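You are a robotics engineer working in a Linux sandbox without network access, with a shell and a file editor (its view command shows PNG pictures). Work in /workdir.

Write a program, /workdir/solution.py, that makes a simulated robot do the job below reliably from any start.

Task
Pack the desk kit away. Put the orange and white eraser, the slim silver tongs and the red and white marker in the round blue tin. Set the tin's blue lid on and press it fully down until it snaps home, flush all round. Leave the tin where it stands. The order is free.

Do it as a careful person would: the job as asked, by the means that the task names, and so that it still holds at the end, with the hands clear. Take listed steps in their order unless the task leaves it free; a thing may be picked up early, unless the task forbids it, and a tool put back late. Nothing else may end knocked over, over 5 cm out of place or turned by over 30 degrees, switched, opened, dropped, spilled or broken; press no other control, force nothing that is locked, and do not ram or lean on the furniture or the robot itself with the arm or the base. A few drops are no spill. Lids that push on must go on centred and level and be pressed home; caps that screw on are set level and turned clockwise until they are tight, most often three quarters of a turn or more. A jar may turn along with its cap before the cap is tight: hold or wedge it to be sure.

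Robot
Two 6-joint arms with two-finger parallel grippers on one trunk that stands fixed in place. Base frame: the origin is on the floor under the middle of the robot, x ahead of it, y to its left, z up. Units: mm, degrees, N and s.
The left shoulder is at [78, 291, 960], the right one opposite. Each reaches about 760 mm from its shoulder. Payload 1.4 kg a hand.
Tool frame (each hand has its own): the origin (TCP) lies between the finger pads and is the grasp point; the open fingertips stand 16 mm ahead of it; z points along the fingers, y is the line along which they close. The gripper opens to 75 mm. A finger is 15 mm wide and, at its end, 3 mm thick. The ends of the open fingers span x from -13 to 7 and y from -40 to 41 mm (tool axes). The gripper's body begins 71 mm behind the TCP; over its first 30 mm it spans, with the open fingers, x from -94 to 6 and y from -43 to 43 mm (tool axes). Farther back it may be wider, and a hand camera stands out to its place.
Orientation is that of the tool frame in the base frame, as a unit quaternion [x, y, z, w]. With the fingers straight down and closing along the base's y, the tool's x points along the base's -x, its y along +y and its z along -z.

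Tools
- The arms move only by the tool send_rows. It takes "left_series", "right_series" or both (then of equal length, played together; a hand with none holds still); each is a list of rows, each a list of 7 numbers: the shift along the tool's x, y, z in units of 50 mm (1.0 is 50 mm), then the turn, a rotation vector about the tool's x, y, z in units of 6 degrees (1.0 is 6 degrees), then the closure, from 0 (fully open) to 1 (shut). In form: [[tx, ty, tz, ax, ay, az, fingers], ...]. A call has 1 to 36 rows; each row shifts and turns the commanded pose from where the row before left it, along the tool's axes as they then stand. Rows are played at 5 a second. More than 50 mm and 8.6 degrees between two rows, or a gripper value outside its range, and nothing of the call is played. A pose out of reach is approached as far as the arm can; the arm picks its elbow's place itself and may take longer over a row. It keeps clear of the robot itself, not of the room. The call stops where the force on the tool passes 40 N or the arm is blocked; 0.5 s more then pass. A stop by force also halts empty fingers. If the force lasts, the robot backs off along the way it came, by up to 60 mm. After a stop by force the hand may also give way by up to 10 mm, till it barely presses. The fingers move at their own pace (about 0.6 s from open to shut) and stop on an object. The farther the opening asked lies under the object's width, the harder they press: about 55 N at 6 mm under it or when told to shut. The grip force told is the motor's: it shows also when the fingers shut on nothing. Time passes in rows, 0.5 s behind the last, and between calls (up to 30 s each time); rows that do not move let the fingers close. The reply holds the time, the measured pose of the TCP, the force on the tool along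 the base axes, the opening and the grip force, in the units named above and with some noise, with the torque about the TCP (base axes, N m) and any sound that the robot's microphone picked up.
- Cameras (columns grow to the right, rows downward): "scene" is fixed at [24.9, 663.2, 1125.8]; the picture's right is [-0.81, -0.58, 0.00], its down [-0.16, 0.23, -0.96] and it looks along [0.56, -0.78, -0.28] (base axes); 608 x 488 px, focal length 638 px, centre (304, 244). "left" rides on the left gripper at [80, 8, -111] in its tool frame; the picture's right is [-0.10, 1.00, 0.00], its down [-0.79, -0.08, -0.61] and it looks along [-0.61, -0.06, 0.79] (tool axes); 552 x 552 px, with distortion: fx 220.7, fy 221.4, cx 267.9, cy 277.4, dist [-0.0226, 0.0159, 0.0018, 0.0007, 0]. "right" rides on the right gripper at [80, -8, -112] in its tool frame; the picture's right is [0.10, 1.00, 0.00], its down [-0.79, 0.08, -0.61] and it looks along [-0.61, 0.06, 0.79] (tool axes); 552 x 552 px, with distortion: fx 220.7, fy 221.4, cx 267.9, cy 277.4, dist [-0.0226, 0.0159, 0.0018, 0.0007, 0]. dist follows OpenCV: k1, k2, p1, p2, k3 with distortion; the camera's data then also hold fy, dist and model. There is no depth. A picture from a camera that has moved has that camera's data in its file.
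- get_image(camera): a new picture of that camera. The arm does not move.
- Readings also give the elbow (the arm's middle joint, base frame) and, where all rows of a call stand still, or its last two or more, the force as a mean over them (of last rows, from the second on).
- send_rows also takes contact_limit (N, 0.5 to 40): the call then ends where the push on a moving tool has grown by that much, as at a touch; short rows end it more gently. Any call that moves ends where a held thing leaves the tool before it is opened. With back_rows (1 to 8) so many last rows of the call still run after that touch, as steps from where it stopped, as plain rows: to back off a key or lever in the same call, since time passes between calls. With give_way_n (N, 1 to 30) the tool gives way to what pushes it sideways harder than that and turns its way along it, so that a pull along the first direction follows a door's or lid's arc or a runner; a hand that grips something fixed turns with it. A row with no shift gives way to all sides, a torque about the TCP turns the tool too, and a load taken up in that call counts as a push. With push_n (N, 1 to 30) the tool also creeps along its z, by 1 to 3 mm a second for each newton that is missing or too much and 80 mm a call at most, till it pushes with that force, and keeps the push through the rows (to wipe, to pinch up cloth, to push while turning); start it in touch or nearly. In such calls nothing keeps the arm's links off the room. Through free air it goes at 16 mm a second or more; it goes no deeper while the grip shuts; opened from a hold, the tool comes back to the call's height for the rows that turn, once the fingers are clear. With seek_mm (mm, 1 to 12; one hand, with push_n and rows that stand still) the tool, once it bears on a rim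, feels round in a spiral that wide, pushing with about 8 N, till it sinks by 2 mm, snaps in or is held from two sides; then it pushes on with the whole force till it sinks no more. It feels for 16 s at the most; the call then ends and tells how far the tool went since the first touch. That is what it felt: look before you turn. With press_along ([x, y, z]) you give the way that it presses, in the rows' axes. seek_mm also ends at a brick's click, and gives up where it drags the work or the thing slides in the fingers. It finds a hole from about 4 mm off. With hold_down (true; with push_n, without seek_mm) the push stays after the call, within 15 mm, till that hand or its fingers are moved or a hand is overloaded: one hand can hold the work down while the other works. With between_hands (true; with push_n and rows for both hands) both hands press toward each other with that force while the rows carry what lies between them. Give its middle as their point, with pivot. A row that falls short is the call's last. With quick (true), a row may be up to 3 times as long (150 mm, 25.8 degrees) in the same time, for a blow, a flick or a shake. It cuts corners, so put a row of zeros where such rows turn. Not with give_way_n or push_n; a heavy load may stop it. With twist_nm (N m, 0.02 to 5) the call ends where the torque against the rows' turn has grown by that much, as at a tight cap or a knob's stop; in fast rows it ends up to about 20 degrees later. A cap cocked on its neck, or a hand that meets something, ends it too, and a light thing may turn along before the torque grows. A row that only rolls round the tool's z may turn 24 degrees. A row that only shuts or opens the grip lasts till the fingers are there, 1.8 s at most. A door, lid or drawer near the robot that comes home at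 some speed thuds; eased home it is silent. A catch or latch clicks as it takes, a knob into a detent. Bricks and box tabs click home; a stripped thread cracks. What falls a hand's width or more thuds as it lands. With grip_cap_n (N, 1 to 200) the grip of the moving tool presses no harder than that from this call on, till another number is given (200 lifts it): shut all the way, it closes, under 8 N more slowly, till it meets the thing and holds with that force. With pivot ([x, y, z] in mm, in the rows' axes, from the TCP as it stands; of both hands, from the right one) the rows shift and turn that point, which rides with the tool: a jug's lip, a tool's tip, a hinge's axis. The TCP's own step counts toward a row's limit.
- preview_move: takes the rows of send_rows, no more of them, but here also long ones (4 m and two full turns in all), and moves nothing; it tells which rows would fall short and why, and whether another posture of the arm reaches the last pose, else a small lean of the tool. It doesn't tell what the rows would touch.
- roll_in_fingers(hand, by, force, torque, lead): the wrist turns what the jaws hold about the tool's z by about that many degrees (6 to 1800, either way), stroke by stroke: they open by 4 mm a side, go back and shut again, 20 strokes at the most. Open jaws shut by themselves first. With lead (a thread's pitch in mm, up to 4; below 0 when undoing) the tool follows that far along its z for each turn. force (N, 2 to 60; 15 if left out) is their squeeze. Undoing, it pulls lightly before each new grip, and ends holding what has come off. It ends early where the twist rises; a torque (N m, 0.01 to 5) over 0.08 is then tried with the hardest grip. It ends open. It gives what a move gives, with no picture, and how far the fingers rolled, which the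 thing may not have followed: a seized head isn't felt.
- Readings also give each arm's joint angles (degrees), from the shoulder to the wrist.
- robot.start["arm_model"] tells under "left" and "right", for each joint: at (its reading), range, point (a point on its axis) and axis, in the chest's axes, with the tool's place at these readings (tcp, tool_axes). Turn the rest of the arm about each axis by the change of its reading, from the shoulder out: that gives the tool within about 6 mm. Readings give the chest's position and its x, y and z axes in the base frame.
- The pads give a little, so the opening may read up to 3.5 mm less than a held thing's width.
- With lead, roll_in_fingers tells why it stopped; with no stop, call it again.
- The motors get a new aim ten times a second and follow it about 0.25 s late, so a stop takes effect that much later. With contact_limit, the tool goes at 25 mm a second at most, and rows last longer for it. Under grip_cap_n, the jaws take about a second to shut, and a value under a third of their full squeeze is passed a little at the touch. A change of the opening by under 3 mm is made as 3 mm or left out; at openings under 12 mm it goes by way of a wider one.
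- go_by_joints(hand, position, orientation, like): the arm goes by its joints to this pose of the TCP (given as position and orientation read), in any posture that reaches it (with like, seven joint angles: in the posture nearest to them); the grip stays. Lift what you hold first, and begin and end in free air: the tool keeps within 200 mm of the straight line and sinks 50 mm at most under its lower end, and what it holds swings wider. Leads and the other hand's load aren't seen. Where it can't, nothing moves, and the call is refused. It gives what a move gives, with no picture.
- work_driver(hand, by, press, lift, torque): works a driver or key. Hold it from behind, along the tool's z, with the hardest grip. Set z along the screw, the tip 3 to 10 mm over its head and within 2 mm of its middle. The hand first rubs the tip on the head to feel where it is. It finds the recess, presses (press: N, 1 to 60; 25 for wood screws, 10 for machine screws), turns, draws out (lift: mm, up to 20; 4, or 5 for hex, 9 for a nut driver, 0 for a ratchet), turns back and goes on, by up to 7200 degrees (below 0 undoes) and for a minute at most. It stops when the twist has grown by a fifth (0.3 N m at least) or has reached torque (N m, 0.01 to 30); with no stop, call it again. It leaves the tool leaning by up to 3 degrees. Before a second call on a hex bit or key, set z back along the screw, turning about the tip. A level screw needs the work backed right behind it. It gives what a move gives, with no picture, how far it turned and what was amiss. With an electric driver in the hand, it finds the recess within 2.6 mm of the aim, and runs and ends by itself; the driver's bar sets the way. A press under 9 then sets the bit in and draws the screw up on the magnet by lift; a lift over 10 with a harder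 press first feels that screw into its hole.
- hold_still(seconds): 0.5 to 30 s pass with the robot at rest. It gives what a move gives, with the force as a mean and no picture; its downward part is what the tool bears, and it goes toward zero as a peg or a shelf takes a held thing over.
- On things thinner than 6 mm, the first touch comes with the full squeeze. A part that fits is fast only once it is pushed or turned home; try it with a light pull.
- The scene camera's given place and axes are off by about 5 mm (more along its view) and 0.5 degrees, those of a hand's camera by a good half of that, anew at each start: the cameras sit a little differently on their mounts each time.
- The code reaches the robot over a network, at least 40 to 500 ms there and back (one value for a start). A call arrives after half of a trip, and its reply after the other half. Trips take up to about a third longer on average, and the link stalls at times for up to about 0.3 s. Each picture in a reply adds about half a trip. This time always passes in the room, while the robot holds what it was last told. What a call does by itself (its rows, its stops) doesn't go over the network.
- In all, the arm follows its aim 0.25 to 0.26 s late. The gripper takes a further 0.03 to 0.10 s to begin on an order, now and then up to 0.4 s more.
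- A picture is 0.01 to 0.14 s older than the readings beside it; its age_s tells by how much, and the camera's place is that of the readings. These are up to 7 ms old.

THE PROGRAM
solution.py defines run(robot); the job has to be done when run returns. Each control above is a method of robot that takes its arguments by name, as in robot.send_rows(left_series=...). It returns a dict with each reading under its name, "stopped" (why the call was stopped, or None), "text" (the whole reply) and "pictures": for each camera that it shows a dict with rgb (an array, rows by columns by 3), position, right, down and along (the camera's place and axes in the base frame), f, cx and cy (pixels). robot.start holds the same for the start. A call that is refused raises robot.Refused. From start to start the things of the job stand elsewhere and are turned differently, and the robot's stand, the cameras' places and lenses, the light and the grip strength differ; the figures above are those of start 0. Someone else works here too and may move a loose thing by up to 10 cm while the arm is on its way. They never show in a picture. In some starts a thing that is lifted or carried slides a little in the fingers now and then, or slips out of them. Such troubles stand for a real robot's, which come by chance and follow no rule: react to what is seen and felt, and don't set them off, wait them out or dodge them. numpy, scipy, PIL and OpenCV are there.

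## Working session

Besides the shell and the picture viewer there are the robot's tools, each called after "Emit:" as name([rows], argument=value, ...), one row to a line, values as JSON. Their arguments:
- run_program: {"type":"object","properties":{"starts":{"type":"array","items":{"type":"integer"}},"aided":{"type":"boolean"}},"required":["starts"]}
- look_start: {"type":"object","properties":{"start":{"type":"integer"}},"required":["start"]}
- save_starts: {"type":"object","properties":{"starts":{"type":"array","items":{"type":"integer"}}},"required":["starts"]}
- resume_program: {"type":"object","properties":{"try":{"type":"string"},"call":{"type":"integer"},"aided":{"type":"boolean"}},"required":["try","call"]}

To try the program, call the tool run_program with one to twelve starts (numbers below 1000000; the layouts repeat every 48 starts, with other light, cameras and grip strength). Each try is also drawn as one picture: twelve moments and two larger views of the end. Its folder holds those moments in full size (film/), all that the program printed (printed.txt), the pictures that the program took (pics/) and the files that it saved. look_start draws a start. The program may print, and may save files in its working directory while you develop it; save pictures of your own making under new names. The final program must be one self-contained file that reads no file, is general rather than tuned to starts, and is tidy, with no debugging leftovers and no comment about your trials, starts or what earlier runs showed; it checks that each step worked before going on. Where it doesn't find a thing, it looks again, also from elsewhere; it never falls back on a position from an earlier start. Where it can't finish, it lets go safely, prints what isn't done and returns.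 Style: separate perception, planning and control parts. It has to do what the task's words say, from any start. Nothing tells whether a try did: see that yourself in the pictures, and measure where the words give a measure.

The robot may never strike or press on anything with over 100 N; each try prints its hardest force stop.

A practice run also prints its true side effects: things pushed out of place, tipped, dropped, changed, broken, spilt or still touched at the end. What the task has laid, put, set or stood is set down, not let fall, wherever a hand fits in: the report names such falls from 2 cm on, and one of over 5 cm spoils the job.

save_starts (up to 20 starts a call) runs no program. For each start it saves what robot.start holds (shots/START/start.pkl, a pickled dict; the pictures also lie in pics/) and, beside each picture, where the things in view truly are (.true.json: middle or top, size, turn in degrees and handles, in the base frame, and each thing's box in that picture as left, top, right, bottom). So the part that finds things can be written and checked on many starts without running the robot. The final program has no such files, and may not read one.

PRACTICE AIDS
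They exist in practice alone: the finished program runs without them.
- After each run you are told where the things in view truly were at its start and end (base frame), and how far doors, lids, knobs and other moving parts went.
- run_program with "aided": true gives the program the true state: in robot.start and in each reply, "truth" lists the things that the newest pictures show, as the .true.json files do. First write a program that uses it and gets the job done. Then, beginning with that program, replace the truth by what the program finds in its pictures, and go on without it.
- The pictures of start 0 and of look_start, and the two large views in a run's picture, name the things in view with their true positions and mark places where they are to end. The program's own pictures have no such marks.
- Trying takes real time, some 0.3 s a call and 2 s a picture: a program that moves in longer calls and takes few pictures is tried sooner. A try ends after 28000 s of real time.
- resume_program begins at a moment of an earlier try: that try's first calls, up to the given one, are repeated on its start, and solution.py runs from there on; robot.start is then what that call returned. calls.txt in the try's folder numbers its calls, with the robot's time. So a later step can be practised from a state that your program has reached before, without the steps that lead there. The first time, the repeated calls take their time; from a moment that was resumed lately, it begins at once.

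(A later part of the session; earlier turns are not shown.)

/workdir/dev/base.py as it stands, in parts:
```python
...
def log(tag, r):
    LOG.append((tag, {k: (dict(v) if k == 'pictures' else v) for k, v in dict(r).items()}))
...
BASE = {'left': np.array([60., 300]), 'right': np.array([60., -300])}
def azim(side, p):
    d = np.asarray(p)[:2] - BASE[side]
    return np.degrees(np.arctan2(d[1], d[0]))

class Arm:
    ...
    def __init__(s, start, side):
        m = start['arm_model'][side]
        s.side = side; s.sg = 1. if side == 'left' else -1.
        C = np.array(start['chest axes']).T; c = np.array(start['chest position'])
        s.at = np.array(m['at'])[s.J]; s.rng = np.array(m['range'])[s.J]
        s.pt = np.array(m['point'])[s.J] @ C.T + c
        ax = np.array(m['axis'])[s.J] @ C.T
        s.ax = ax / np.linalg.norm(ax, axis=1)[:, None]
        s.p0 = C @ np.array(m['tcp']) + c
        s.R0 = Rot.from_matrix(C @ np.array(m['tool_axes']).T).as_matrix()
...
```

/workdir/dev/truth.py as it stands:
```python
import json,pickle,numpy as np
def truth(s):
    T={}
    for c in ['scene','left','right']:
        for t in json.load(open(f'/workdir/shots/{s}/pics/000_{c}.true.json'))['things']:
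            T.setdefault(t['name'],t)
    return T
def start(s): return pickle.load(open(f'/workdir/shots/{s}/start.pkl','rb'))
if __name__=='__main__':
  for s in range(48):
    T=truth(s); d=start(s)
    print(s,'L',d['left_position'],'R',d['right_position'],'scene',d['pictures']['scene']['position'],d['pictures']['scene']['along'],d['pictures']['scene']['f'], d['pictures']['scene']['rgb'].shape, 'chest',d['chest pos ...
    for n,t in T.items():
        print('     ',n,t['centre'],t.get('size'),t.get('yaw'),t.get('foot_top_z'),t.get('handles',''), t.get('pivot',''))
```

```bash
cd /workdir; cat dev/t7.py; cat dev/t10.py; ls runs/006_start2 runs/006_start2/pics | head -30; cat runs/006_start2/printed.txt | head -20; python3 -c "
import sys; sys.path.insert(0,'dev')
from truth import *
T=truth(0)
for n,t in T.items(): print(n,t)
"
```

```text
import sys; sys.path.insert(0,'/workdir/dev')
from rim2 import *; from base import *
import copy
np.set_printoptions(precision=2,suppress=True,linewidth=210)
OUT=pickle.load(open('/workdir/dev/cal.pkl','rb'))
def twist(ax,pt,c): return np.r_[np.cross(ax,c-pt)*np.pi/180,ax]
def feats(a,d,cam,side):
    q=np.array(d[side+'_joint angles'])[a.J]; p,R,P,A=a.fk(q,True)
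    com=np.array([P[0],P[1],(P[1]+P[2])/2+.1*(P[2]-P[1]),(P[2]+P[3])/2+.1*(P[3]-P[2]),P[4],p+R@[-40,0,-90]])
    m=np.array([0,0,1.5,1.0,.5,.8]); first=[0,0,1,2,3,5]
    tau=np.array([sum(A[j]@np.cross(com[k]-P[j],[0,0,-9.81*m[k]]) for k in range(6) if first[k]>=j)/1000 for j in range(6)])
    J=np.array([twist(A[j],P[j],cam.p) for j in range(6)])
    lag=a.ik(d['cp'],d['cR'])[0]-q
    F={}
    F['off']=(J,2)
    F['cam']=(np.r_[np.c_[R.T*3,np.zeros((3,3))],np.c_[np.zeros((3,3)),R.T*.3]],1)
    F['sag']=(J[1:]*(tau[1:]*[.05,.1,.3,.5,1])[:,None],2)
    F['sign']=(J[3:]*np.tanh(tau[3:]/0.05)[:,None],.5)
    F['lag']=(J*np.clip(lag/[.25,.9,.7,.5,.5,.4],-1,1)[:,None],.3)
    F['slope']=(J*((q-[30,40,70,40,90,0])/57)[:,None],2)
    F['sin']=(np.r_[J*np.sin(np.radians(q))[:,None],J*np.cos(np.radians(q))[:,None]],1)
    F['sin2']=(np.r_[J*np.sin(np.radians(2*q))[:,None],J*np.cos(np.radians(2*q))[:,None]],1)
    F['base']=(np.r_[np.c_[np.eye(3)*3,np.zeros((3,3))],[twist(e,P[0],cam.p) for e in np.eye(3)[:2]]],1)
    F['tcp']=(np.r_[np.c_[R.T*3,np.zeros((3,3))],[2*twist(e,p,cam.p) for e in R.T]],1)
    F['tcpw']=(np.r_[np.c_[np.eye(3)*3,np.zeros((3,3))],[2*twist(e,p,cam.p) for e in np.eye(3)]],1)
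    rad=np.cross(A[1],[0,0,1])
    F['twist']=(np.array([twist(rad,P[1],cam.p),twist((P[2]-P[1])/264,P[2],cam.p),twist(np.cross(A[1],P[2]-P[1])/264,P[2],cam.p),twist((P[3]-P[2])/252,P[3],cam.p),twist(np.cross(A[1],P[3]-P[2])/252,P[3],cam.p)]),1)
    F['len']=(np.c_[[(P[2]-P[1])/264,(P[3]-P[2])/252,np.cross(A[4],A[3]),A[1]],np.zeros((4,3))],2)
    F['rad']=(np.array([np.r_[(cam.p-np.r_[c,810])/97.5,0,0,0]]),1)
    F['lag1']=(J[[0,4,5]]*np.clip(lag/[.15,.9,.7,.5,.3,.2],-1,1)[[0,4,5],None],.2)
    F['bt']=(np.c_[np.eye(3)*5,np.zeros((3,3))],1)
    F['wr']=(np.array([twist(e,p,cam.p) for e in np.eye(3)]),2)
    return F
DATA={}
for (s,side),(st,c,V) in OUT.items():
    a=Arm(st,side); D=[]
    for d,pts in V:
        cam=Cam(d['pic'])
        x=least_squares(lambda x:np.r_[circ_res(cam.moved(x),pts,c,97.5,810),x[5]*1,x[:3]*0.003],coarse(cam,c)[1],loss='cauchy',f_scale=.5).x
        r=circ_res(cam.moved(x),pts,c,97.5,810)
        if r.std()>0.335 or len(pts)<150: continue
        Jx=np.array([(circ_res(cam.moved(x+e*1e-2),pts,c,97.5,810)-r)/1e-2 for e in np.eye(6)]).T/np.sqrt(len(pts))
        D.append((feats(a,d,cam,side),Jx,x))
    DATA[s,side]=D
pickle.dump(DATA,open('/workdir/dev/lin.pkl','wb'))
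import sys; sys.path.insert(0,'/workdir/dev')
from rim2 import *; from base import *; from truth import start
from scipy.optimize import minimize
np.set_printoptions(precision=2,suppress=True,linewidth=210)
G=pickle.load(open('/workdir/dev/G.pkl','rb'))
def pts_of(v):
    # outer: 3 segments, inner front edge, back edge
    lines=[[(5,v[0],14),(5,v[1],-9)],[(5,v[2],-14),(5,v[3],-48)],[(5,v[4],-55),(5,v[4],-60)],[(-10,v[5],12),(-40,v[6],-18)]]
    P=np.vstack([np.linspace(a,b,n) for (a,b),n in zip(lines,(12,18,4,12))]+[[[5,v[7],v[8]]]*3])
    return np.vstack([P,P*[1,-1,1]])
def score(cam,g,P,t):
    uv=cam.proj(P-t); return map_coordinates(g,uv.T[::-1],order=1).mean()
def fit(cam,g,P):
    g1=cv2.GaussianBlur(np.sqrt(g),(0,0),1.2); g0=cv2.GaussianBlur(np.sqrt(g),(0,0),.6)
    r=np.arange(-12,12.1,1); T=np.stack(np.meshgrid(r,r[6:-6],r),-1).reshape(-1,3)
    uv=cam.proj((P[None]-T[:,None]).reshape(-1,3)).reshape(len(T),-1,2)
    t=T[samp(g1,uv).mean(1).argmax()]
    s=minimize(lambda t:-score(cam,g0,P,t),t,method='Nelder-Mead',options=dict(initial_simplex=t+np.r_[np.zeros((1,3)),np.eye(3)*.7],xatol=.02,fatol=1e-5))
    return s.x,-s.fun
v=np.array([41.8,47,49,63,64,39,40,40.3,16.5])
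GG={k:(c,cv2.GaussianBlur(np.sqrt(g),(0,0),.6)) for k,(c,g) in G.items()}
for it in range(4):
    ts={k:fit(c,g,pts_of(v)) for k,(c,g) in G.items()}
    v=minimize(lambda v:-sum(score(c,g,pts_of(v),ts[k][0]) for k,(c,g) in GG.items()),v,method='Powell',bounds=[(x-2,x+2) for x in v]).x
    print(v)
for k in ts: print(k,ts[k])
ims=[]
for k,(c,g) in G.items():
    a=np.dstack([np.clip(np.sqrt(g)*150,0,255).astype('uint8')]*3); a=cv2.resize(a[220:400,80:460],None,fx=2.5,fy=2.5,interpolation=cv2.INTER_CUBIC)
    for u in c.proj(pts_of(v)-ts[k][0]): cv2.circle(a,tuple(np.round((u-(80,220)+.5)*2.5-.5).astype(int)),1,(255,0,0),-1)
    ims.append(a)
mont(ims[:4],'/workdir/dev/z.png',2)
for side in ('left','right'):
  T=[]
  for s in range(48):
    d=start(s); cam=Cam(d['pictures'][side]); p,R=pose(d,side); cam.p=R.T@(cam.p-p); cam.R=R.T@cam.R
    g=np.log(cv2.GaussianBlur(cam.rgb.astype(np.float32),(0,0),0.6)+10); g=np.sqrt((cv2.Sobel(g,-1,1,0)**2+cv2.Sobel(g,-1,0,1)**2).mean(2))
    t,sc=fit(cam,np.minimum(g,.6),pts_of(v)); T.append(t)
    if s in (2,7,20): print(s,side,t,sc)
  T=np.array(T); print(side,'mean',T.mean(0),np.median(T,0),'sd',T.std(0),np.abs(T).max(0))
runs/006_start2:
calls.txt
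film
film.png
log.pkl
pics
printed.txt
solution.py

runs/006_start2/pics:
000_left.json
000_left.png
000_right.json
000_right.png
000_scene.json
000_scene.png
007_left.json
007_left.png
010_left.json
010_left.png
012_left.json
012_left.png
014_left.json
014_left.png
017_left.json
017_left.png
019_left.json
019_left.png
021_left.json
021_left.png
eraser {'name': 'eraser', 'centre': [448.0, -50.0, 731.0], 'size': [62.0, 22.0, 12.0], 'yaw': 104.0, 'tilt': 0, 'foot_top_z': [725.0, 737.0], 'box': [338, 336, 366, 363]}
stamp tin {'name': 'stamp tin', 'centre': [605.0, -50.0, 767.0], 'size': [196.0, 196.0, 85.0], 'yaw': 180.0, 'tilt': 0, 'foot_top_z': [725.0, 810.0], 'box': [198, 255, 329, 354]}
stamp tongs {'name': 'stamp tongs', 'centre': [445.0, 165.0, 726.0], 'size': [11.0, 120.0, 3.0], 'yaw': 86.0, 'tilt': 0, 'foot_top_z': [725.0, 728.0], 'box': [216, 403, 298, 443]}
marker pen {'name': 'marker pen', 'centre': [590.0, 200.0, 734.0], 'size': [135.0, 20.0, 18.0], 'yaw': -67.0, 'tilt': 0, 'foot_top_z': [725.0, 743.0], 'box': [109, 360, 174, 427]}
lid {'name': 'lid', 'centre': [555.0, -290.0, 742.0], 'size': [202.0, 202.0, 34.0], 'yaw': 180.0, 'tilt': 0, 'foot_top_z': [725.0, 759.0], 'handles': [[555.0, -290.0, 754.0]], 'box': [327, 263, 428, 310]}
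stamp tongs leg {'name': 'stamp tongs leg', 'centre': [455.0, 164.0, 731.0], 'moves': 'turns', 'axis': [0.08, 1.0, 0.0], 'pivot': [393.0, 169.0, 726.0], 'now': -0.0, 'shut_open': [0.0, 4.0], 'box': [216, 395, 292, 439]}
hole punch lever {'name': 'hole punch lever', 'centre': [625.0, -40.0, 787.0], 'handles': [[625.0, -14.0, 801.0]], 'moves': 'turns', 'axis': [-1.0, 0.0, 0.0], 'pivot': [625.0, -79.0, 763.0], 'now': -0.0, 'shut_open': [0.0, 16.0], 'box': [208, 278, 288, 298]}
```

View /workdir/start0/pics/000_scene.png

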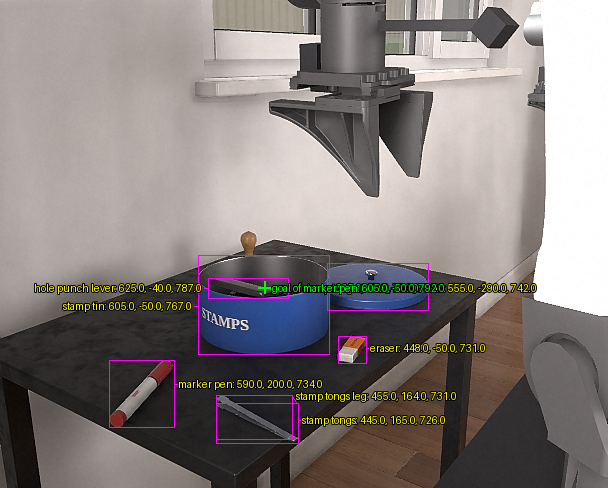

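View /workdir/dev/v2.png

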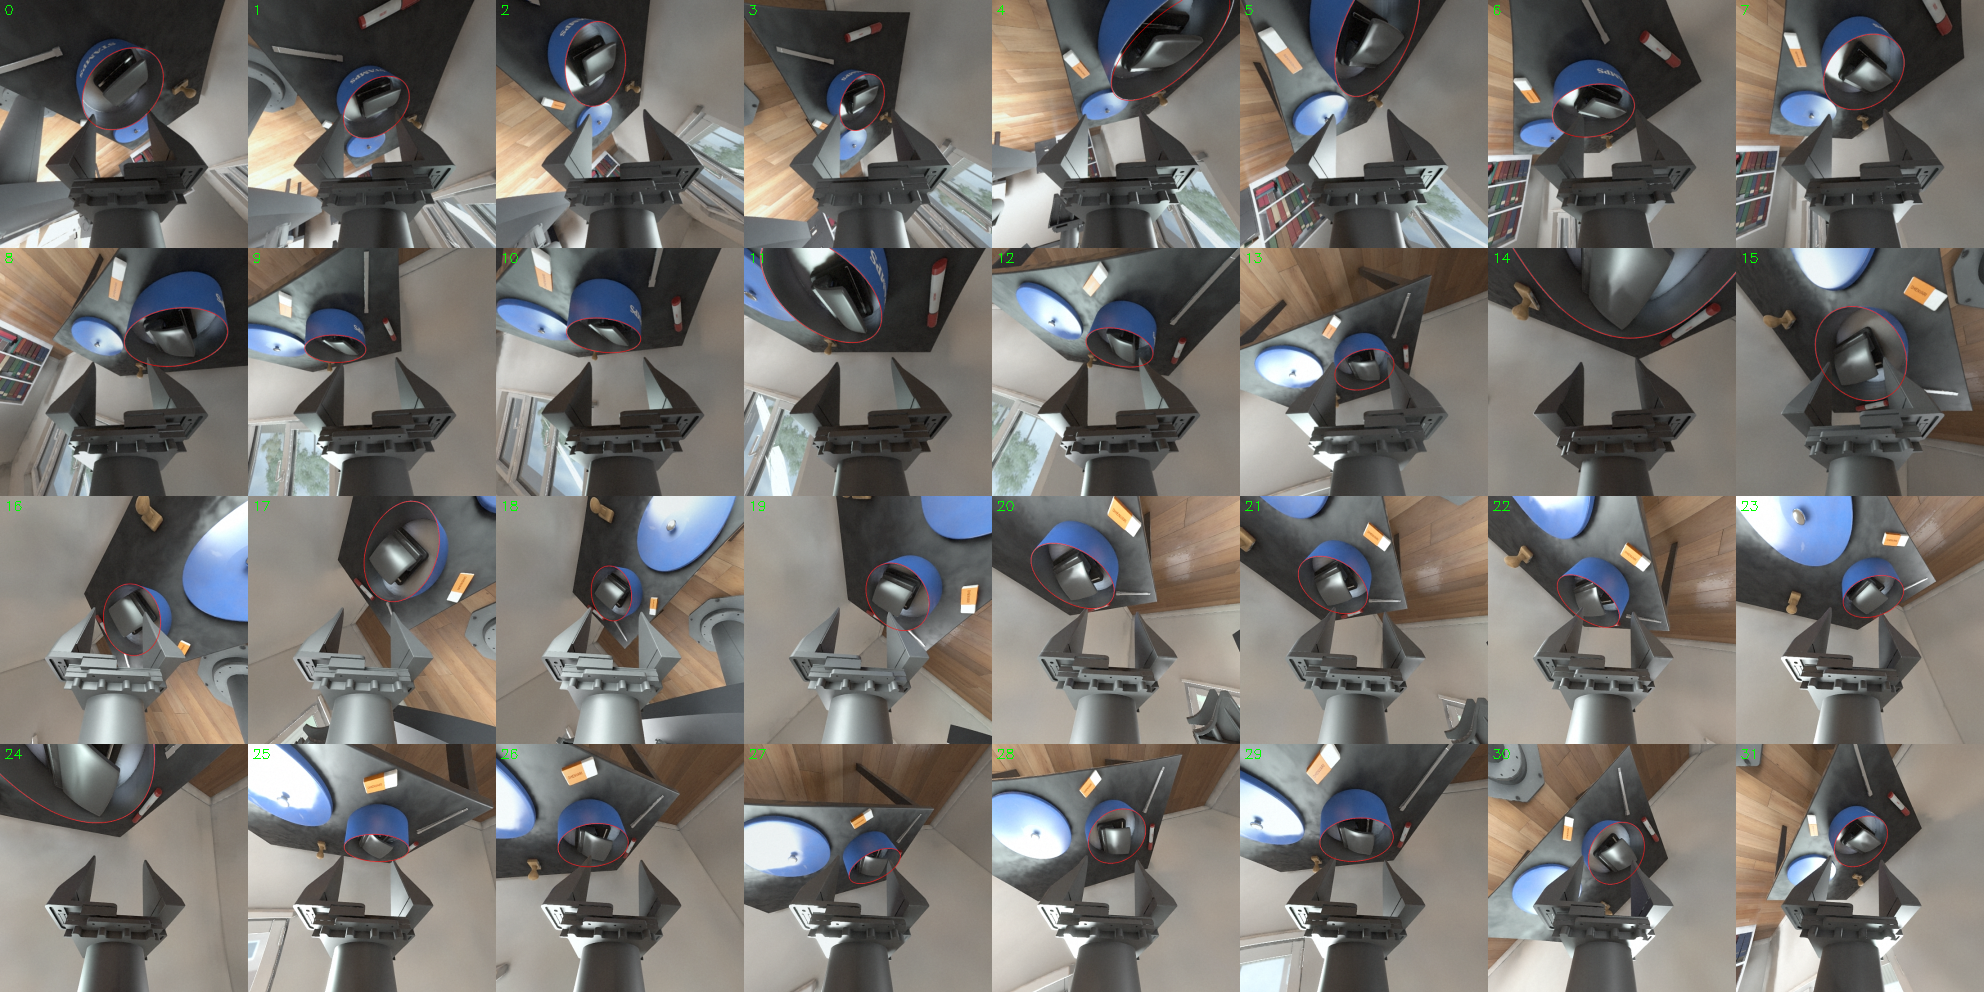

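```bash
cd /workdir/dev; cat > r1.py <<'E'
from truth import *; from base import *
for s in range(48):
    T=truth(s); c=np.array(T['stamp tin']['centre'][:2]); o=f"{s:2d} tin L{np.linalg.norm(c-BASE['left']):.0f} R{np.linalg.norm(c-BASE['right']):.0f}"
    for n,k in (('eraser',0),('stamp tongs',90),('marker pen',0)):
        if n not in T: o+=f' | {n[-5:]} ?'; continue
        t=T[n]; p=np.array(t['centre'][:2]); o+=f" | {n[-5:]}"
        for sd in (('left','right') if n=='eraser' else ('left',)):
            o+=f" {np.linalg.norm(p-BASE[sd]):.0f}/{(t['yaw']+k-azim(sd,p)+90)%180-90:+03.0f}"
    if 'lid' in T: p=np.array(T['lid']['centre'][:2]); o+=f" | lid R{np.linalg.norm(p-BASE['right']):.0f}"
    print(o)
E
python3 r1.py
```

```text
 0 tin L648 R600 | raser 523/-34 462/+71 | tongs 408/+15 | r pen 539/-56 | lid R495
 1 tin L640 R553 | raser 574/-46 411/+61 | tongs 450/-72 | r pen 573/-01 | lid R461
 2 tin L579 R605 | raser 489/-16 461/+86 | tongs 432/-04 | r pen 599/+17 | lid R468
 3 tin L682 R598 | raser 557/-55 468/+54 | tongs 591/+03 | r pen 596/-36 | lid R511
 4 tin L584 R599 | raser 507/+03 439/-75 | tongs 446/-31 | r pen 627/+34 | lid R466
 5 tin L351 R787 | raser 227/-32 649/+80 | tongs 210/+83 | r pen 439/-35 | lid R691
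 6 tin L595 R529 | raser 446/+76 493/-03 | tongs 618/-02 | r pen 612/-31 | lid R286
 7 tin L673 R604 | raser 567/-51 480/+60 | tongs 488/-46 | r pen 589/+22 | lid R510
 8 tin L637 R555 | raser 560/-66 420/+40 | tongs 440/+23 | r pen 517/-86 | lid R461
 9 tin L637 R555 | raser 529/-43 433/+61 | tongs 606/+40 | r pen 465/+43 | lid R461
10 tin L600 R648 | raser 543/-59 402/+44 | tongs 398/-00 | r pen 608/-05 | lid R507
11 tin L560 R629 | raser 416/-45 547/+59 | tongs 446/-57 | r pen 634/+15 | lid R477
12 tin L561 R628 | raser 472/+33 475/-46 | tongs 374/-79 | r pen 502/+09 | lid R477
13 tin L560 R629 | raser 453/-70 509/+33 | tongs 401/-85 | r pen 551/+24 | lid R477
14 tin L615 R571 | raser 523/-05 430/-83 | tongs 496/+24 | r pen 504/+50 | lid R460
15 tin L610 R575 | raser 540/-58 427/+47 | tongs 425/-87 | r pen 513/+63 | lid R461
16 tin L599 R584 | raser 501/-30 461/+72 | tongs 386/-77 | r pen 502/-14 | lid R462
17 tin L641 R641 | raser 483/-84 525/+23 | tongs 430/-70 | r pen 514/+11 | lid R519
18 tin L636 R555 | raser 497/-67 462/+36 | tongs 453/+04 | r pen 606/-39 | lid R460
19 tin L665 R619 | raser 587/-07 468/-76 | tongs 471/+19 | r pen 467/-18 | lid R516
20 tin L646 R691 | raser 532/-57 583/+58 | tongs 476/-80 | r pen 672/-60 | lid R557
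21 tin L637 R634 | raser 527/-60 478/+47 | tongs 493/+62 | r pen 642/+36 | lid R513
22 tin L590 R594 | raser 529/+46 422/-32 | tongs 385/-62 | r pen 546/+64 | lid R464
23 tin L627 R627 | raser 512/+43 498/-30 | tongs 418/+51 | r pen 535/+35 | lid R505
24 tin L568 R618 | raser 406/-71 533/+30 | tongs 381/-39 | r pen 530/-33 | lid R473
25 tin L569 R617 | raser 506/+49 442/-29 | tongs 360/-72 | r pen 469/-56 | lid R473
26 tin L653 R545 | raser 546/-69 424/+36 | tongs 413/+47 | r pen 571/-05 | lid R462
27 tin L617 R566 | raser 507/-33 376/+63 | tongs 357/-11 | r pen 480/+51 | lid R458
28 tin L602 R650 | raser 474/+33 494/-44 | tongs 398/+15 | r pen 627/+04 | lid R510
29 tin L653 R653 | raser 488/-09 471/-86 | tongs 571/-79 | r pen 549/-02 | lid R533
30 tin L542 R659 | raser 438/-83 515/+19 | tongs 410/-88 | r pen 598/-42 | lid R493
31 tin L643 R643 | raser 501/+71 502/-03 | tongs 566/+70 | r pen 677/+47 | lid R522
32 tin L612 R661 | raser 537/-39 495/+70 | tongs 421/-69 | r pen 545/+34 | lid R522
33 tin L636 R555 | raser 570/-30 414/+76 | tongs 421/-55 | r pen 538/+51 | lid R460
34 tin L654 R618 | raser 549/-59 474/+49 | tongs 434/-60 | r pen 652/-28 | lid R510
35 tin L715 R715 | raser 651/+78 468/+16 | tongs 573/+08 | r pen 661/+45 | lid R602
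36 tin L578 R606 | raser 436/-42 518/+60 | tongs 476/+10 | r pen 627/+83 | lid R468
37 tin L609 R576 | raser 491/-66 458/+35 | tongs 473/+26 | r pen 611/+14 | lid R461
38 tin L672 R626 | raser 543/-48 454/+58 | tongs 436/-59 | r pen 661/+38 | lid R524
39 tin L649 R547 | raser 581/+08 396/-65 | tongs 489/-32 | r pen 438/+77 | lid R462
40 tin L744 R703 | raser 664/-49 565/+73 | tongs 469/-41 | r pen 670/+34 | lid R607
41 tin L710 R710 | raser 594/-61 479/+52 | tongs 527/-85 | r pen 571/+29 | lid R597
42 tin L614 R659 | raser 508/-71 505/+36 | tongs 425/-41 | r pen 662/+46 | lid R521
43 tin L545 R597 | raser 455/+86 413/-02 | tongs 377/-73 | r pen 456/-55 | lid R448
44 tin L584 R599 | raser 476/-11 462/+89 | tongs 460/+09 | r pen 651/+02 | lid R466
45 tin L635 R556 | raser 517/-58 454/+46 | tongs 533/+15 | r pen 580/-03 | lid R460
46 tin L573 R612 | raser 505/+62 442/-16 | tongs 385/+71 | r pen 648/-08 | lid R471
47 tin L685 R685 | raser 497/+32 530/-39 | tongs 544/-66 | r pen 677/+76 | lid R569
```

```bash
mkdir -p /workdir/src /workdir/exp; cd /workdir/src
cat > a_geometry.py <<'E'
"""Packs the eraser, the tongs and the marker into the blue tin and presses its lid home.

Units are mm, degrees, N and s. Poses are 4 x 4 matrices in the base frame.
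The file has five parts: geometry, perception, planning, control and the job itself.
"""
import copy
from dataclasses import dataclass, replace

import cv2
import numpy as np
from scipy.ndimage import map_coordinates
from scipy.optimize import least_squares, minimize
from scipy.spatial.transform import Rotation

# ======================================================================================
# Geometry: frames, cameras and the arm
# ======================================================================================

UP = np.array([0., 0., 1.])
TIN_RADIUS, TIN_HEIGHT = 98., 85.
RIM_RADIUS = 97.4                       # of the bright line along the tin's top edge
LID_RADIUS = 101.
CAMERA_IN_TOOL = np.array([80., 0., -111.])


def norm(v):
    return np.linalg.norm(v, axis=-1)


def unit(v):
    return np.asarray(v, float) / norm(v)[..., None]


def dot(a, b):
    return np.sum(a * b, axis=-1)


def heading(degrees):
    """The level unit vector at this angle from the base's x."""
    a = np.radians(degrees)
    return np.stack([np.cos(a), np.sin(a), np.zeros_like(a)], -1)


def bearing(v):
    return np.degrees(np.arctan2(v[..., 1], v[..., 0]))


def turn(rotation_vector):
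    return Rotation.from_rotvec(np.radians(rotation_vector)).as_matrix()


def frame(axes=np.eye(3), origin=(0., 0., 0.)):
    axes, origin = np.asarray(axes, float), np.asarray(origin, float)
    pose = np.zeros(np.broadcast_shapes(axes.shape[:-2], origin.shape[:-1]) + (4, 4))
    pose[..., :3, :3], pose[..., :3, 3], pose[..., 3, 3] = axes, origin, 1
    return pose


def inverse(pose):
    axes = np.swapaxes(pose[..., :3, :3], -1, -2)
    return frame(axes, -(axes @ pose[..., :3, 3:])[..., 0])


def carry(pose, points):
    """Points given in a frame (or in each of many), as seen from outside it."""
    return points @ np.swapaxes(pose[..., :3, :3], -1, -2) + pose[..., None, :3, 3]


def shifted(pose, by):
    return frame(pose[..., :3, :3], pose[..., :3, 3] + by)


def difference(a, b):
    """The shift and the turn that lead from pose a to pose b, in a's axes."""
    step = inverse(a) @ b
    return step[:3, 3], np.degrees(Rotation.from_matrix(step[:3, :3]).as_rotvec())


def line(a, b, step=8.):
    """Poses along the straight way from a to b, without a."""
    shift, rotation = difference(a, b)
    count = int(max(norm(shift) / step, norm(rotation) / 4)) + 1
    t = np.arange(1, count + 1)[:, None] / count
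    return a @ frame(turn(t * rotation), t * shift)


def hand_axes(azimuth, tilt, spin=0.):
    """Tool axes with the fingers leaning from straight down toward `azimuth` by `tilt`."""
    azimuth, tilt, spin = np.broadcast_arrays(azimuth, tilt, spin)
    lean = turn(heading(azimuth - 90.) * tilt[..., None])
    return lean @ turn(UP * (azimuth + spin)[..., None]) @ np.diag([-1., 1., -1.])


def circle(centre, radius, count):
    return centre + radius * heading(np.arange(count) * 360. / count)


class Camera:
    """A picture together with the lens and the pose that it was taken from."""

    def __init__(self, picture):
        self.rgb = np.asarray(picture['rgb'])
        axes = np.array([picture['right'], picture['down'], picture['along']]).T
        self.pose = frame(Rotation.from_matrix(axes).as_matrix(), picture['position'])
        self.focal = np.array([picture['f'], picture.get('fy', picture['f'])], float)
        self.middle = np.array([picture['cx'], picture['cy']], float)
        self.dist = np.array(picture.get('dist', np.zeros(5)), float)

    @property
    def place(self):
        return self.pose[:3, 3]

    def at(self, pose):
        other = copy.copy(self)
        other.pose = pose
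        return other

    def nudged(self, change):
        """The same picture from a pose shifted by change[:3] and turned by change[3:]."""
        return self.at(frame(turn(change[3:]) @ self.pose[:3, :3], self.place + change[:3]))

    def project(self, points):
        local = (points - self.place) @ self.pose[:3, :3]
        depth = np.maximum(local[..., 2], 1e-3)
        x, y = local[..., 0] / depth, local[..., 1] / depth
        r2 = x * x + y * y
        k1, k2, p1, p2, k3 = self.dist
        k = 1 + r2 * (k1 + r2 * (k2 + r2 * k3))
        bent = np.stack([x * k + 2 * p1 * x * y + p2 * (r2 + 2 * x * x),
                         y * k + 2 * p2 * x * y + p1 * (r2 + 2 * y * y)], -1)
        return np.where(r2[..., None] < 4, bent * self.focal + self.middle, -1e3)

    def rays(self, pixels):
        flat = ((np.asarray(pixels, float) - self.middle) / self.focal).reshape(-1, 1, 2)
        flat = cv2.undistortPoints(flat, np.eye(3), self.dist).reshape(-1, 2)
        return unit(np.c_[flat, np.ones(len(flat))] @ self.pose[:3, :3].T)

    def on_level(self, pixels, height):
        rays = self.rays(pixels)
        return self.place + rays * ((height - self.place[2]) / rays[:, 2])[:, None]

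    def inside(self, pixels, border=1):
        size = np.array(self.rgb.shape[1::-1])
        return np.all((pixels >= border) & (pixels <= size - 1 - border), axis=-1)

    def pick(self, image, points, outside=0.):
        """The image's values at the pixels nearest to where these points show."""
        pixels = self.project(points)
        seen = self.inside(pixels, 0)
        at = np.rint(pixels * seen[..., None]).astype(int)
        return np.where(seen, image[at[..., 1], at[..., 0]], outside)


class Arm:
    """One arm's kinematics, and what lies between its readings and its true pose."""

    OFFSET, UPPER, FORE, WRIST, HAND, SIDE = 20., 264., 252.2, 74., 166.3, 44.
    STRAIGHT = 13.8                     # the elbow's reading with the arm stretched
    # Expected size of each error: joint zeros, sag of joints 2 to 6, play of the first
    # joint, shift and lean of the shoulder, shift and turn of the camera on its mount.
    SPREAD = np.r_[.7, .7, .7, 2.5, 2.5, 2.5, .4, .4, .4, .3, .2, .15,
                   12, 12, 12, .5, .5, .7, .7, .7, .3, .3, .3]

    def __init__(self, start, side):
        model = start['arm_model'][side]
        self.sign = 1. if side == 'left' else -1.
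        self.limits = np.array(model['range'], float)[[0, 1, 3, 4, 5, 6]]
        self.base = np.array(start['chest position']) + [60., 300. * self.sign, 0.]
        self.errors = np.zeros(len(self.SPREAD))
        self.mount_shift = np.zeros(3)

    def links(self, q):
        """Shoulder, elbow, both wrist joints and the tool's pose at these joint angles."""
        q = np.asarray(q, float)
        out, left = heading(-self.sign * q[..., 0]), heading(90 - self.sign * q[..., 0])

        def lean(degrees):
            a = np.radians(degrees)[..., None]
            return np.sin(a) * out + np.cos(a) * UP

        pitch = q[..., 1] + q[..., 2] + q[..., 3]
        shoulder = self.base + self.OFFSET * out
        elbow = shoulder + self.UPPER * lean(q[..., 1])
        wrist = elbow + self.FORE * lean(q[..., 1] + q[..., 2] - self.STRAIGHT)
        knuckle = wrist + self.WRIST * lean(pitch)
        swing = np.radians(self.sign * (q[..., 4] - 90))[..., None]
        roll = np.radians(-self.sign * q[..., 5])[..., None]
        z = np.cos(swing) * lean(pitch) + np.sin(swing) * left
        x = np.cos(roll) * lean(pitch + 90) + np.sin(roll) * np.cross(z, lean(pitch + 90))
        tool = frame(np.stack([x, np.cross(z, x), z], -1), knuckle + self.HAND * z + self.SIDE * x)
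        return shoulder, elbow, wrist, knuckle, tool

    def tool(self, q):
        return self.links(q)[-1]

    def joints(self, pose):
        """Joint angles for a tool pose; the arm is stretched where that is out of reach."""
        x, y, z, tcp = np.moveaxis(pose[..., :3, :], -1, 0)
        knuckle = tcp - self.HAND * z - self.SIDE * x - self.base
        azimuth = bearing(knuckle)
        out, left = heading(azimuth), heading(azimuth + 90)
        dip = np.arctan2(-z[..., 2], dot(z, out))
        far = dot(knuckle, out) - self.OFFSET - self.WRIST * np.cos(dip)
        high = knuckle[..., 2] + self.WRIST * np.sin(dip)
        a, b = self.UPPER, self.FORE
        bend = np.arccos(np.clip((far ** 2 + high ** 2 - a * a - b * b) / (2 * a * b), -1, 1))
        q2 = np.degrees(np.arctan2(far, high) - np.arctan2(b * np.sin(bend), a + b * np.cos(bend)))
        q3 = np.degrees(bend) + self.STRAIGHT
        normal = -np.sin(dip)[..., None] * out - np.cos(dip)[..., None] * UP
        swing = np.degrees(np.arcsin(np.clip(dot(z, left), -1, 1)))
        roll = np.degrees(np.arctan2(dot(normal, y), dot(normal, x)))
        return np.stack([-self.sign * azimuth, q2, q3, np.degrees(dip) + 90 - q2 - q3,
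                         90 + self.sign * swing, self.sign * roll], -1)

    def _slip(self, q, play, errors):
        """How far each link truly stands from its motor's reading."""
        shoulder, elbow, wrist, knuckle, tool = self.links(q)
        hand = carry(tool, np.array([[-40., 0., -90.]]))[..., 0, :]
        across = heading(90 - self.sign * q[..., 0])
        z = tool[..., :3, 2]

        def moment(axis, joint, loads):
            return sum(mass * dot(axis, np.cross(at - joint, -UP)) for mass, at in loads)

        loads = [(.8, hand), (1., wrist), (1.2, elbow)]
        swing_axis = unit(np.cross(knuckle - wrist, across))
        sag = np.stack([0 * q[..., 0], moment(across, shoulder, loads) / 1000,
                        moment(across, elbow, loads[:2]) / 500, moment(across, wrist, loads[:1]) / 100,
                        moment(swing_axis, knuckle, loads[:1]) / 60, moment(z, knuckle, loads[:1]) / 10], -1)
        slip = errors[:6] + np.r_[0., errors[6:11]] * sag
        slip[..., 0] -= (.13 + errors[11]) * play
        return slip

    def _stand(self, errors):
        lean = turn(np.r_[errors[15:17], 0.])
        return frame(lean, self.base + errors[12:15] - lean @ self.base)

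    def true_tool(self, q, play=0., errors=None):
        """Where the tool truly is when the motors read q; `play` is the first joint's last direction."""
        errors = self.errors if errors is None else errors
        return self._stand(errors) @ self.tool(q + self._slip(q, play, errors))

    def true_camera(self, q, play, mount, errors=None):
        errors = self.errors if errors is None else errors
        seat = frame(turn(errors[20:23]) @ mount[:3, :3], mount[:3, 3] + self.mount_shift + errors[17:20])
        return self.true_tool(q, play, errors) @ seat

    def readings_for(self, pose, play=0.):
        """What the motors have to read for the tool to be truly at this pose."""
        q = self.joints(inverse(self._stand(self.errors)) @ pose)
        return q - self._slip(q, play, self.errors)

    def reaches(self, pose, bend=16.):
        """Whether the pose can be taken with the elbow still bent by so much."""
        q = self.readings_for(pose)
        within = np.all((q > self.limits[:, 0] + 4) & (q < self.limits[:, 1] - 4), axis=-1)
        return within & (q[..., 2] > self.STRAIGHT + bend)

    def azimuth(self, point):
        return bearing(point - self.base)
E
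cd ../dev; cat > t20.py <<'E'
import sys; sys.path.insert(0,'/workdir/src')
from a_geometry import *
from truth import *
np.set_printoptions(precision=2,suppress=True,linewidth=200)
print(set(str(start(s)['chest position'])+str(start(s)['chest axes']) for s in range(48)))
L=pickle.load(open('/workdir/runs/006_start2/log.pkl','rb')); st=L[-1][1]
print(st['arm_model']['left'])
for side in ('left','right'):
    a=Arm(st,side); E=[]
    for t,d in L[:-1]:
        if d['side']!=side: continue
        T=frame(Rotation.from_quat(d[side+'_orientation']).as_matrix(),d[side+'_position'])
        q=a.joints(T); E.append(np.r_[q-np.array(d[side+'_joint angles'])[[0,1,3,4,5,6]], np.abs(a.tool(q)-T).max()])
    print(np.mean(E,0),np.std(E,0))
    a.errors=np.random.randn(len(a.SPREAD))*a.SPREAD
    print(difference(T,a.true_tool(a.readings_for(T))))
print([ (start(s)['pictures']['left']['dist'],start(s)['pictures']['left']['f']) for s in range(5)])
E
python3 t20.py
```

```text
{'[-0.1, 0.1, 959.9][[1.0, -0.0004, 0.0], [0.0004, 1.0, 0.0], [0.0, 0.0, 1.0]]', '[0.1, 0.0, 960.0][[1.0, -0.0004, 0.0], [0.0004, 1.0, 0.0], [0.0, 0.0, 1.0]]', '[0.1, -0.1, 960.0][[1.0, -0.0004, 0.0], [0.0004, 1.0, 0.0], [0.0, 0.0, 1.0]]', '[0.0, 0.1, 960.1][[1.0, 0.0, 0.0], [0.0, 1.0, 0.0], [0.0, 0.0, 1.0]]', '[0.1, -0.0, 960.1][[1.0, 0.0, 0.0], [0.0, 1.0, 0.0], [0.0, 0.0, 1.0]]', '[0.3, 0.1, 960.0][[1.0, -0.0004, 0.0], [0.0004, 1.0, 0.0], [0.0, 0.0, 1.0]]', '[0.0, -0.0, 959.9][[1.0, 0.0, 0.0], [0.0, 1.0, 0.0], [0.0, 0.0, 1.0]]', '[0.2, 0.1, 960.0][[1.0, -0.0004, 0.0], [0.0004, 1.0, 0.0], [0.0, 0.0, 1.0]]', '[0.0, 0.1, 960.1][[1.0, -0.0004, 0.0], [0.0004, 1.0, 0.0], [0.0, 0.0, 1.0]]', '[-0.0, -0.1, 960.0][[1.0, -0.0004, 0.0], [0.0004, 1.0, 0.0], [0.0, 0.0, 1.0]]', '[0.1, 0.1, 959.8][[1.0, -0.0004, 0.0], [0.0004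, 1.0, 0.0], [0.0, 0.0, 1.0]]', '[0.1, -0.2, 960.0][[1.0, -0.0004, 0.0], [0.0004, 1.0, 0.0], [0.0, 0.0, 1.0]]', '[-0.1, -0.0, 960.1][[1.0, -0.0004, 0.0], [0.0004, 1.0, 0.0], [0.0, 0.0, 1.0]]', '[0.0, 0.1, 960.0][[1.0, -0.0004, 0.0], [0.0004, 1.0, 0.0], [0.0, 0.0, 1.0]]', '[-0.1, -0.0, 959.9][[1.0, -0.0004, 0.0], [0.0004, 1.0, 0.0], [0.0, 0.0, 1.0]]', '[0.1, 0.2, 960.1][[1.0, -0.0004, 0.0], [0.0004, 1.0, 0.0], [0.0, 0.0, 1.0]]', '[0.1, 0.1, 960.0][[1.0, -0.0004, 0.0], [0.0004, 1.0, 0.0], [0.0, 0.0, 1.0]]', '[-0.1, -0.2, 960.0][[1.0, -0.0004, 0.0], [0.0004, 1.0, 0.0], [0.0, 0.0, 1.0]]', '[0.0, -0.0, 960.0][[1.0, -0.0004, 0.0], [0.0004, 1.0, 0.0], [0.0, 0.0, 1.0]]', '[-0.0, -0.0, 960.1][[1.0, -0.0004, 0.0], [0.0004, 1.0, 0.0], [0.0, 0.0, 1.0]]', '[0.2, 0.0, 960.0][[1.0, -0.0004, 0.0], [0.0004, 1.0, 0.0], [0.0, 0.0, 1.0]]', '[-0.1, -0.1, 959.9][[1.0, -0.0004, 0.0], [0.0004, 1.0, 0.0], [0.0, 0.0, 1.0]]', '[-0.1, 0.1, 960.0][[1.0, -0.0004, 0.0], [0.0004, 1.0, 0.0], [0.0, 0.0, 1.0]]', '[-0.0, 0.1, 960.1][[1.0, -0.0004, 0.0], [0.0004, 1.0, 0.0], [0.0, 0.0, 1.0]]', '[-0.0, 0.0, 960.0][[1.0, -0.0004, 0.0], [0.0004, 1.0, 0.0], [0.0, 0.0, 1.0]]', '[0.1, -0.1, 959.8][[1.0, 0.0, 0.0], [0.0, 1.0, 0.0], [0.0, 0.0, 1.0]]', '[0.0, -0.1, 960.0][[1.0, 0.0, 0.0], [0.0, 1.0, 0.0], [0.0, 0.0, 1.0]]', '[-0.1, 0.0, 959.9][[1.0, 0.0, 0.0], [0.0, 1.0, 0.0], [0.0, 0.0, 1.0]]', '[0.1, -0.1, 960.1][[1.0, -0.0004, 0.0], [0.0004, 1.0, 0.0], [0.0, 0.0, 1.0]]', '[-0.1, 0.0, 960.2][[1.0, -0.0004, 0.0], [0.0004, 1.0, 0.0], [0.0, 0.0, 1.0]]', '[0.0, 0.1, 959.9][[1.0, 0.0, 0.0], [0.0, 1.0, 0.0], [0.0, 0.0, 1.0]]', '[0.0, 0.1, 960.2][[1.0, -0.0004, 0.0], [0.0004, 1.0, 0.0], [0.0, 0.0, 1.0]]', '[-0.1, 0.1, 960.1][[1.0, -0.0004, 0.0], [0.0004, 1.0, 0.0], [0.0, 0.0, 1.0]]', '[0.1, 0.0, 959.9][[1.0, -0.0004, 0.0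], [0.0004, 1.0, 0.0], [0.0, 0.0, 1.0]]', '[0.1, 0.0, 959.9][[1.0, 0.0, 0.0], [0.0, 1.0, 0.0], [0.0, 0.0, 1.0]]', '[0.2, -0.2, 959.8][[1.0, -0.0004, 0.0], [0.0004, 1.0, 0.0], [0.0, 0.0, 1.0]]', '[-0.2, 0.1, 959.9][[1.0, -0.0004, 0.0], [0.0004, 1.0, 0.0], [0.0, 0.0, 1.0]]', '[-0.2, 0.2, 960.2][[1.0, -0.0004, 0.0], [0.0004, 1.0, 0.0], [0.0, 0.0, 1.0]]', '[0.1, 0.1, 960.0][[1.0, 0.0, 0.0], [0.0, 1.0, 0.0], [0.0, 0.0, 1.0]]'}
{'at': [27.09, 8.94, 0.0, 90.29, 81.44, 90.55, 26.99], 'range': [[-148.0, 173.0], [-88.0, 118.0], [0.0, 0.0], [2.0, 175.0], [-88.0, 88.0], [2.0, 178.0], [-118.0, 118.0]], 'point': [[60.0, 300.0, -40.9], [77.8, 290.9, 0.0], [77.8, 290.9, 0.0], [114.3, 272.2, 260.8], [338.2, 157.7, 280.7], [372.6, 140.1, 206.2], [337.2, 158.6, 171.4]], 'axis': [[0.0, 0.0, -1.0], [0.4554, 0.8903, 0.0], [0.0, 0.0, 0.0], [0.4554, 0.8903, 0.0], [0.4554, 0.8903, 0.0], [0.8902, -0.4554, -0.0119], [0.0062, -0.0139, 0.9999]], 'slides': [False, False, False, False, False, False, False], 'tcp': [292.4, 160.5, 40.7], 'tool_axes': [[-1.0, 0.0018, 0.0063], [0.0019, 0.9999, 0.0139], [-0.0062, 0.0139, -0.9999]]}
[-0.01 -0.06  0.11 -0.05 -0.01 -0.02  0.  ] [0.03 0.06 0.1  0.09 0.06 0.05 0.  ]
(array([-0.01,  0.02, -0.02]), array([-0.,  0.,  0.]))
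[ 0.03 -0.02  0.02 -0.    0.    0.03  0.  ] [0.04 0.05 0.1  0.09 0.05 0.05 0.  ]
(array([-0.01,  0.  , -0.01]), array([-0., -0., -0.]))
[(array([-0.02,  0.02,  0.  ,  0.  ,  0.  ]), 220.7), (array([-0.02,  0.02,  0.  ,  0.  ,  0.  ]), 220.7), (array([-0.02,  0.02,  0.  ,  0.  ,  0.  ]), 220.7), (array([-0.02,  0.02,  0.  ,  0.  ,  0.  ]), 220.7), (array([-0.02,  0.02,  0.  ,  0.  ,  0.  ]), 220.7)]
```

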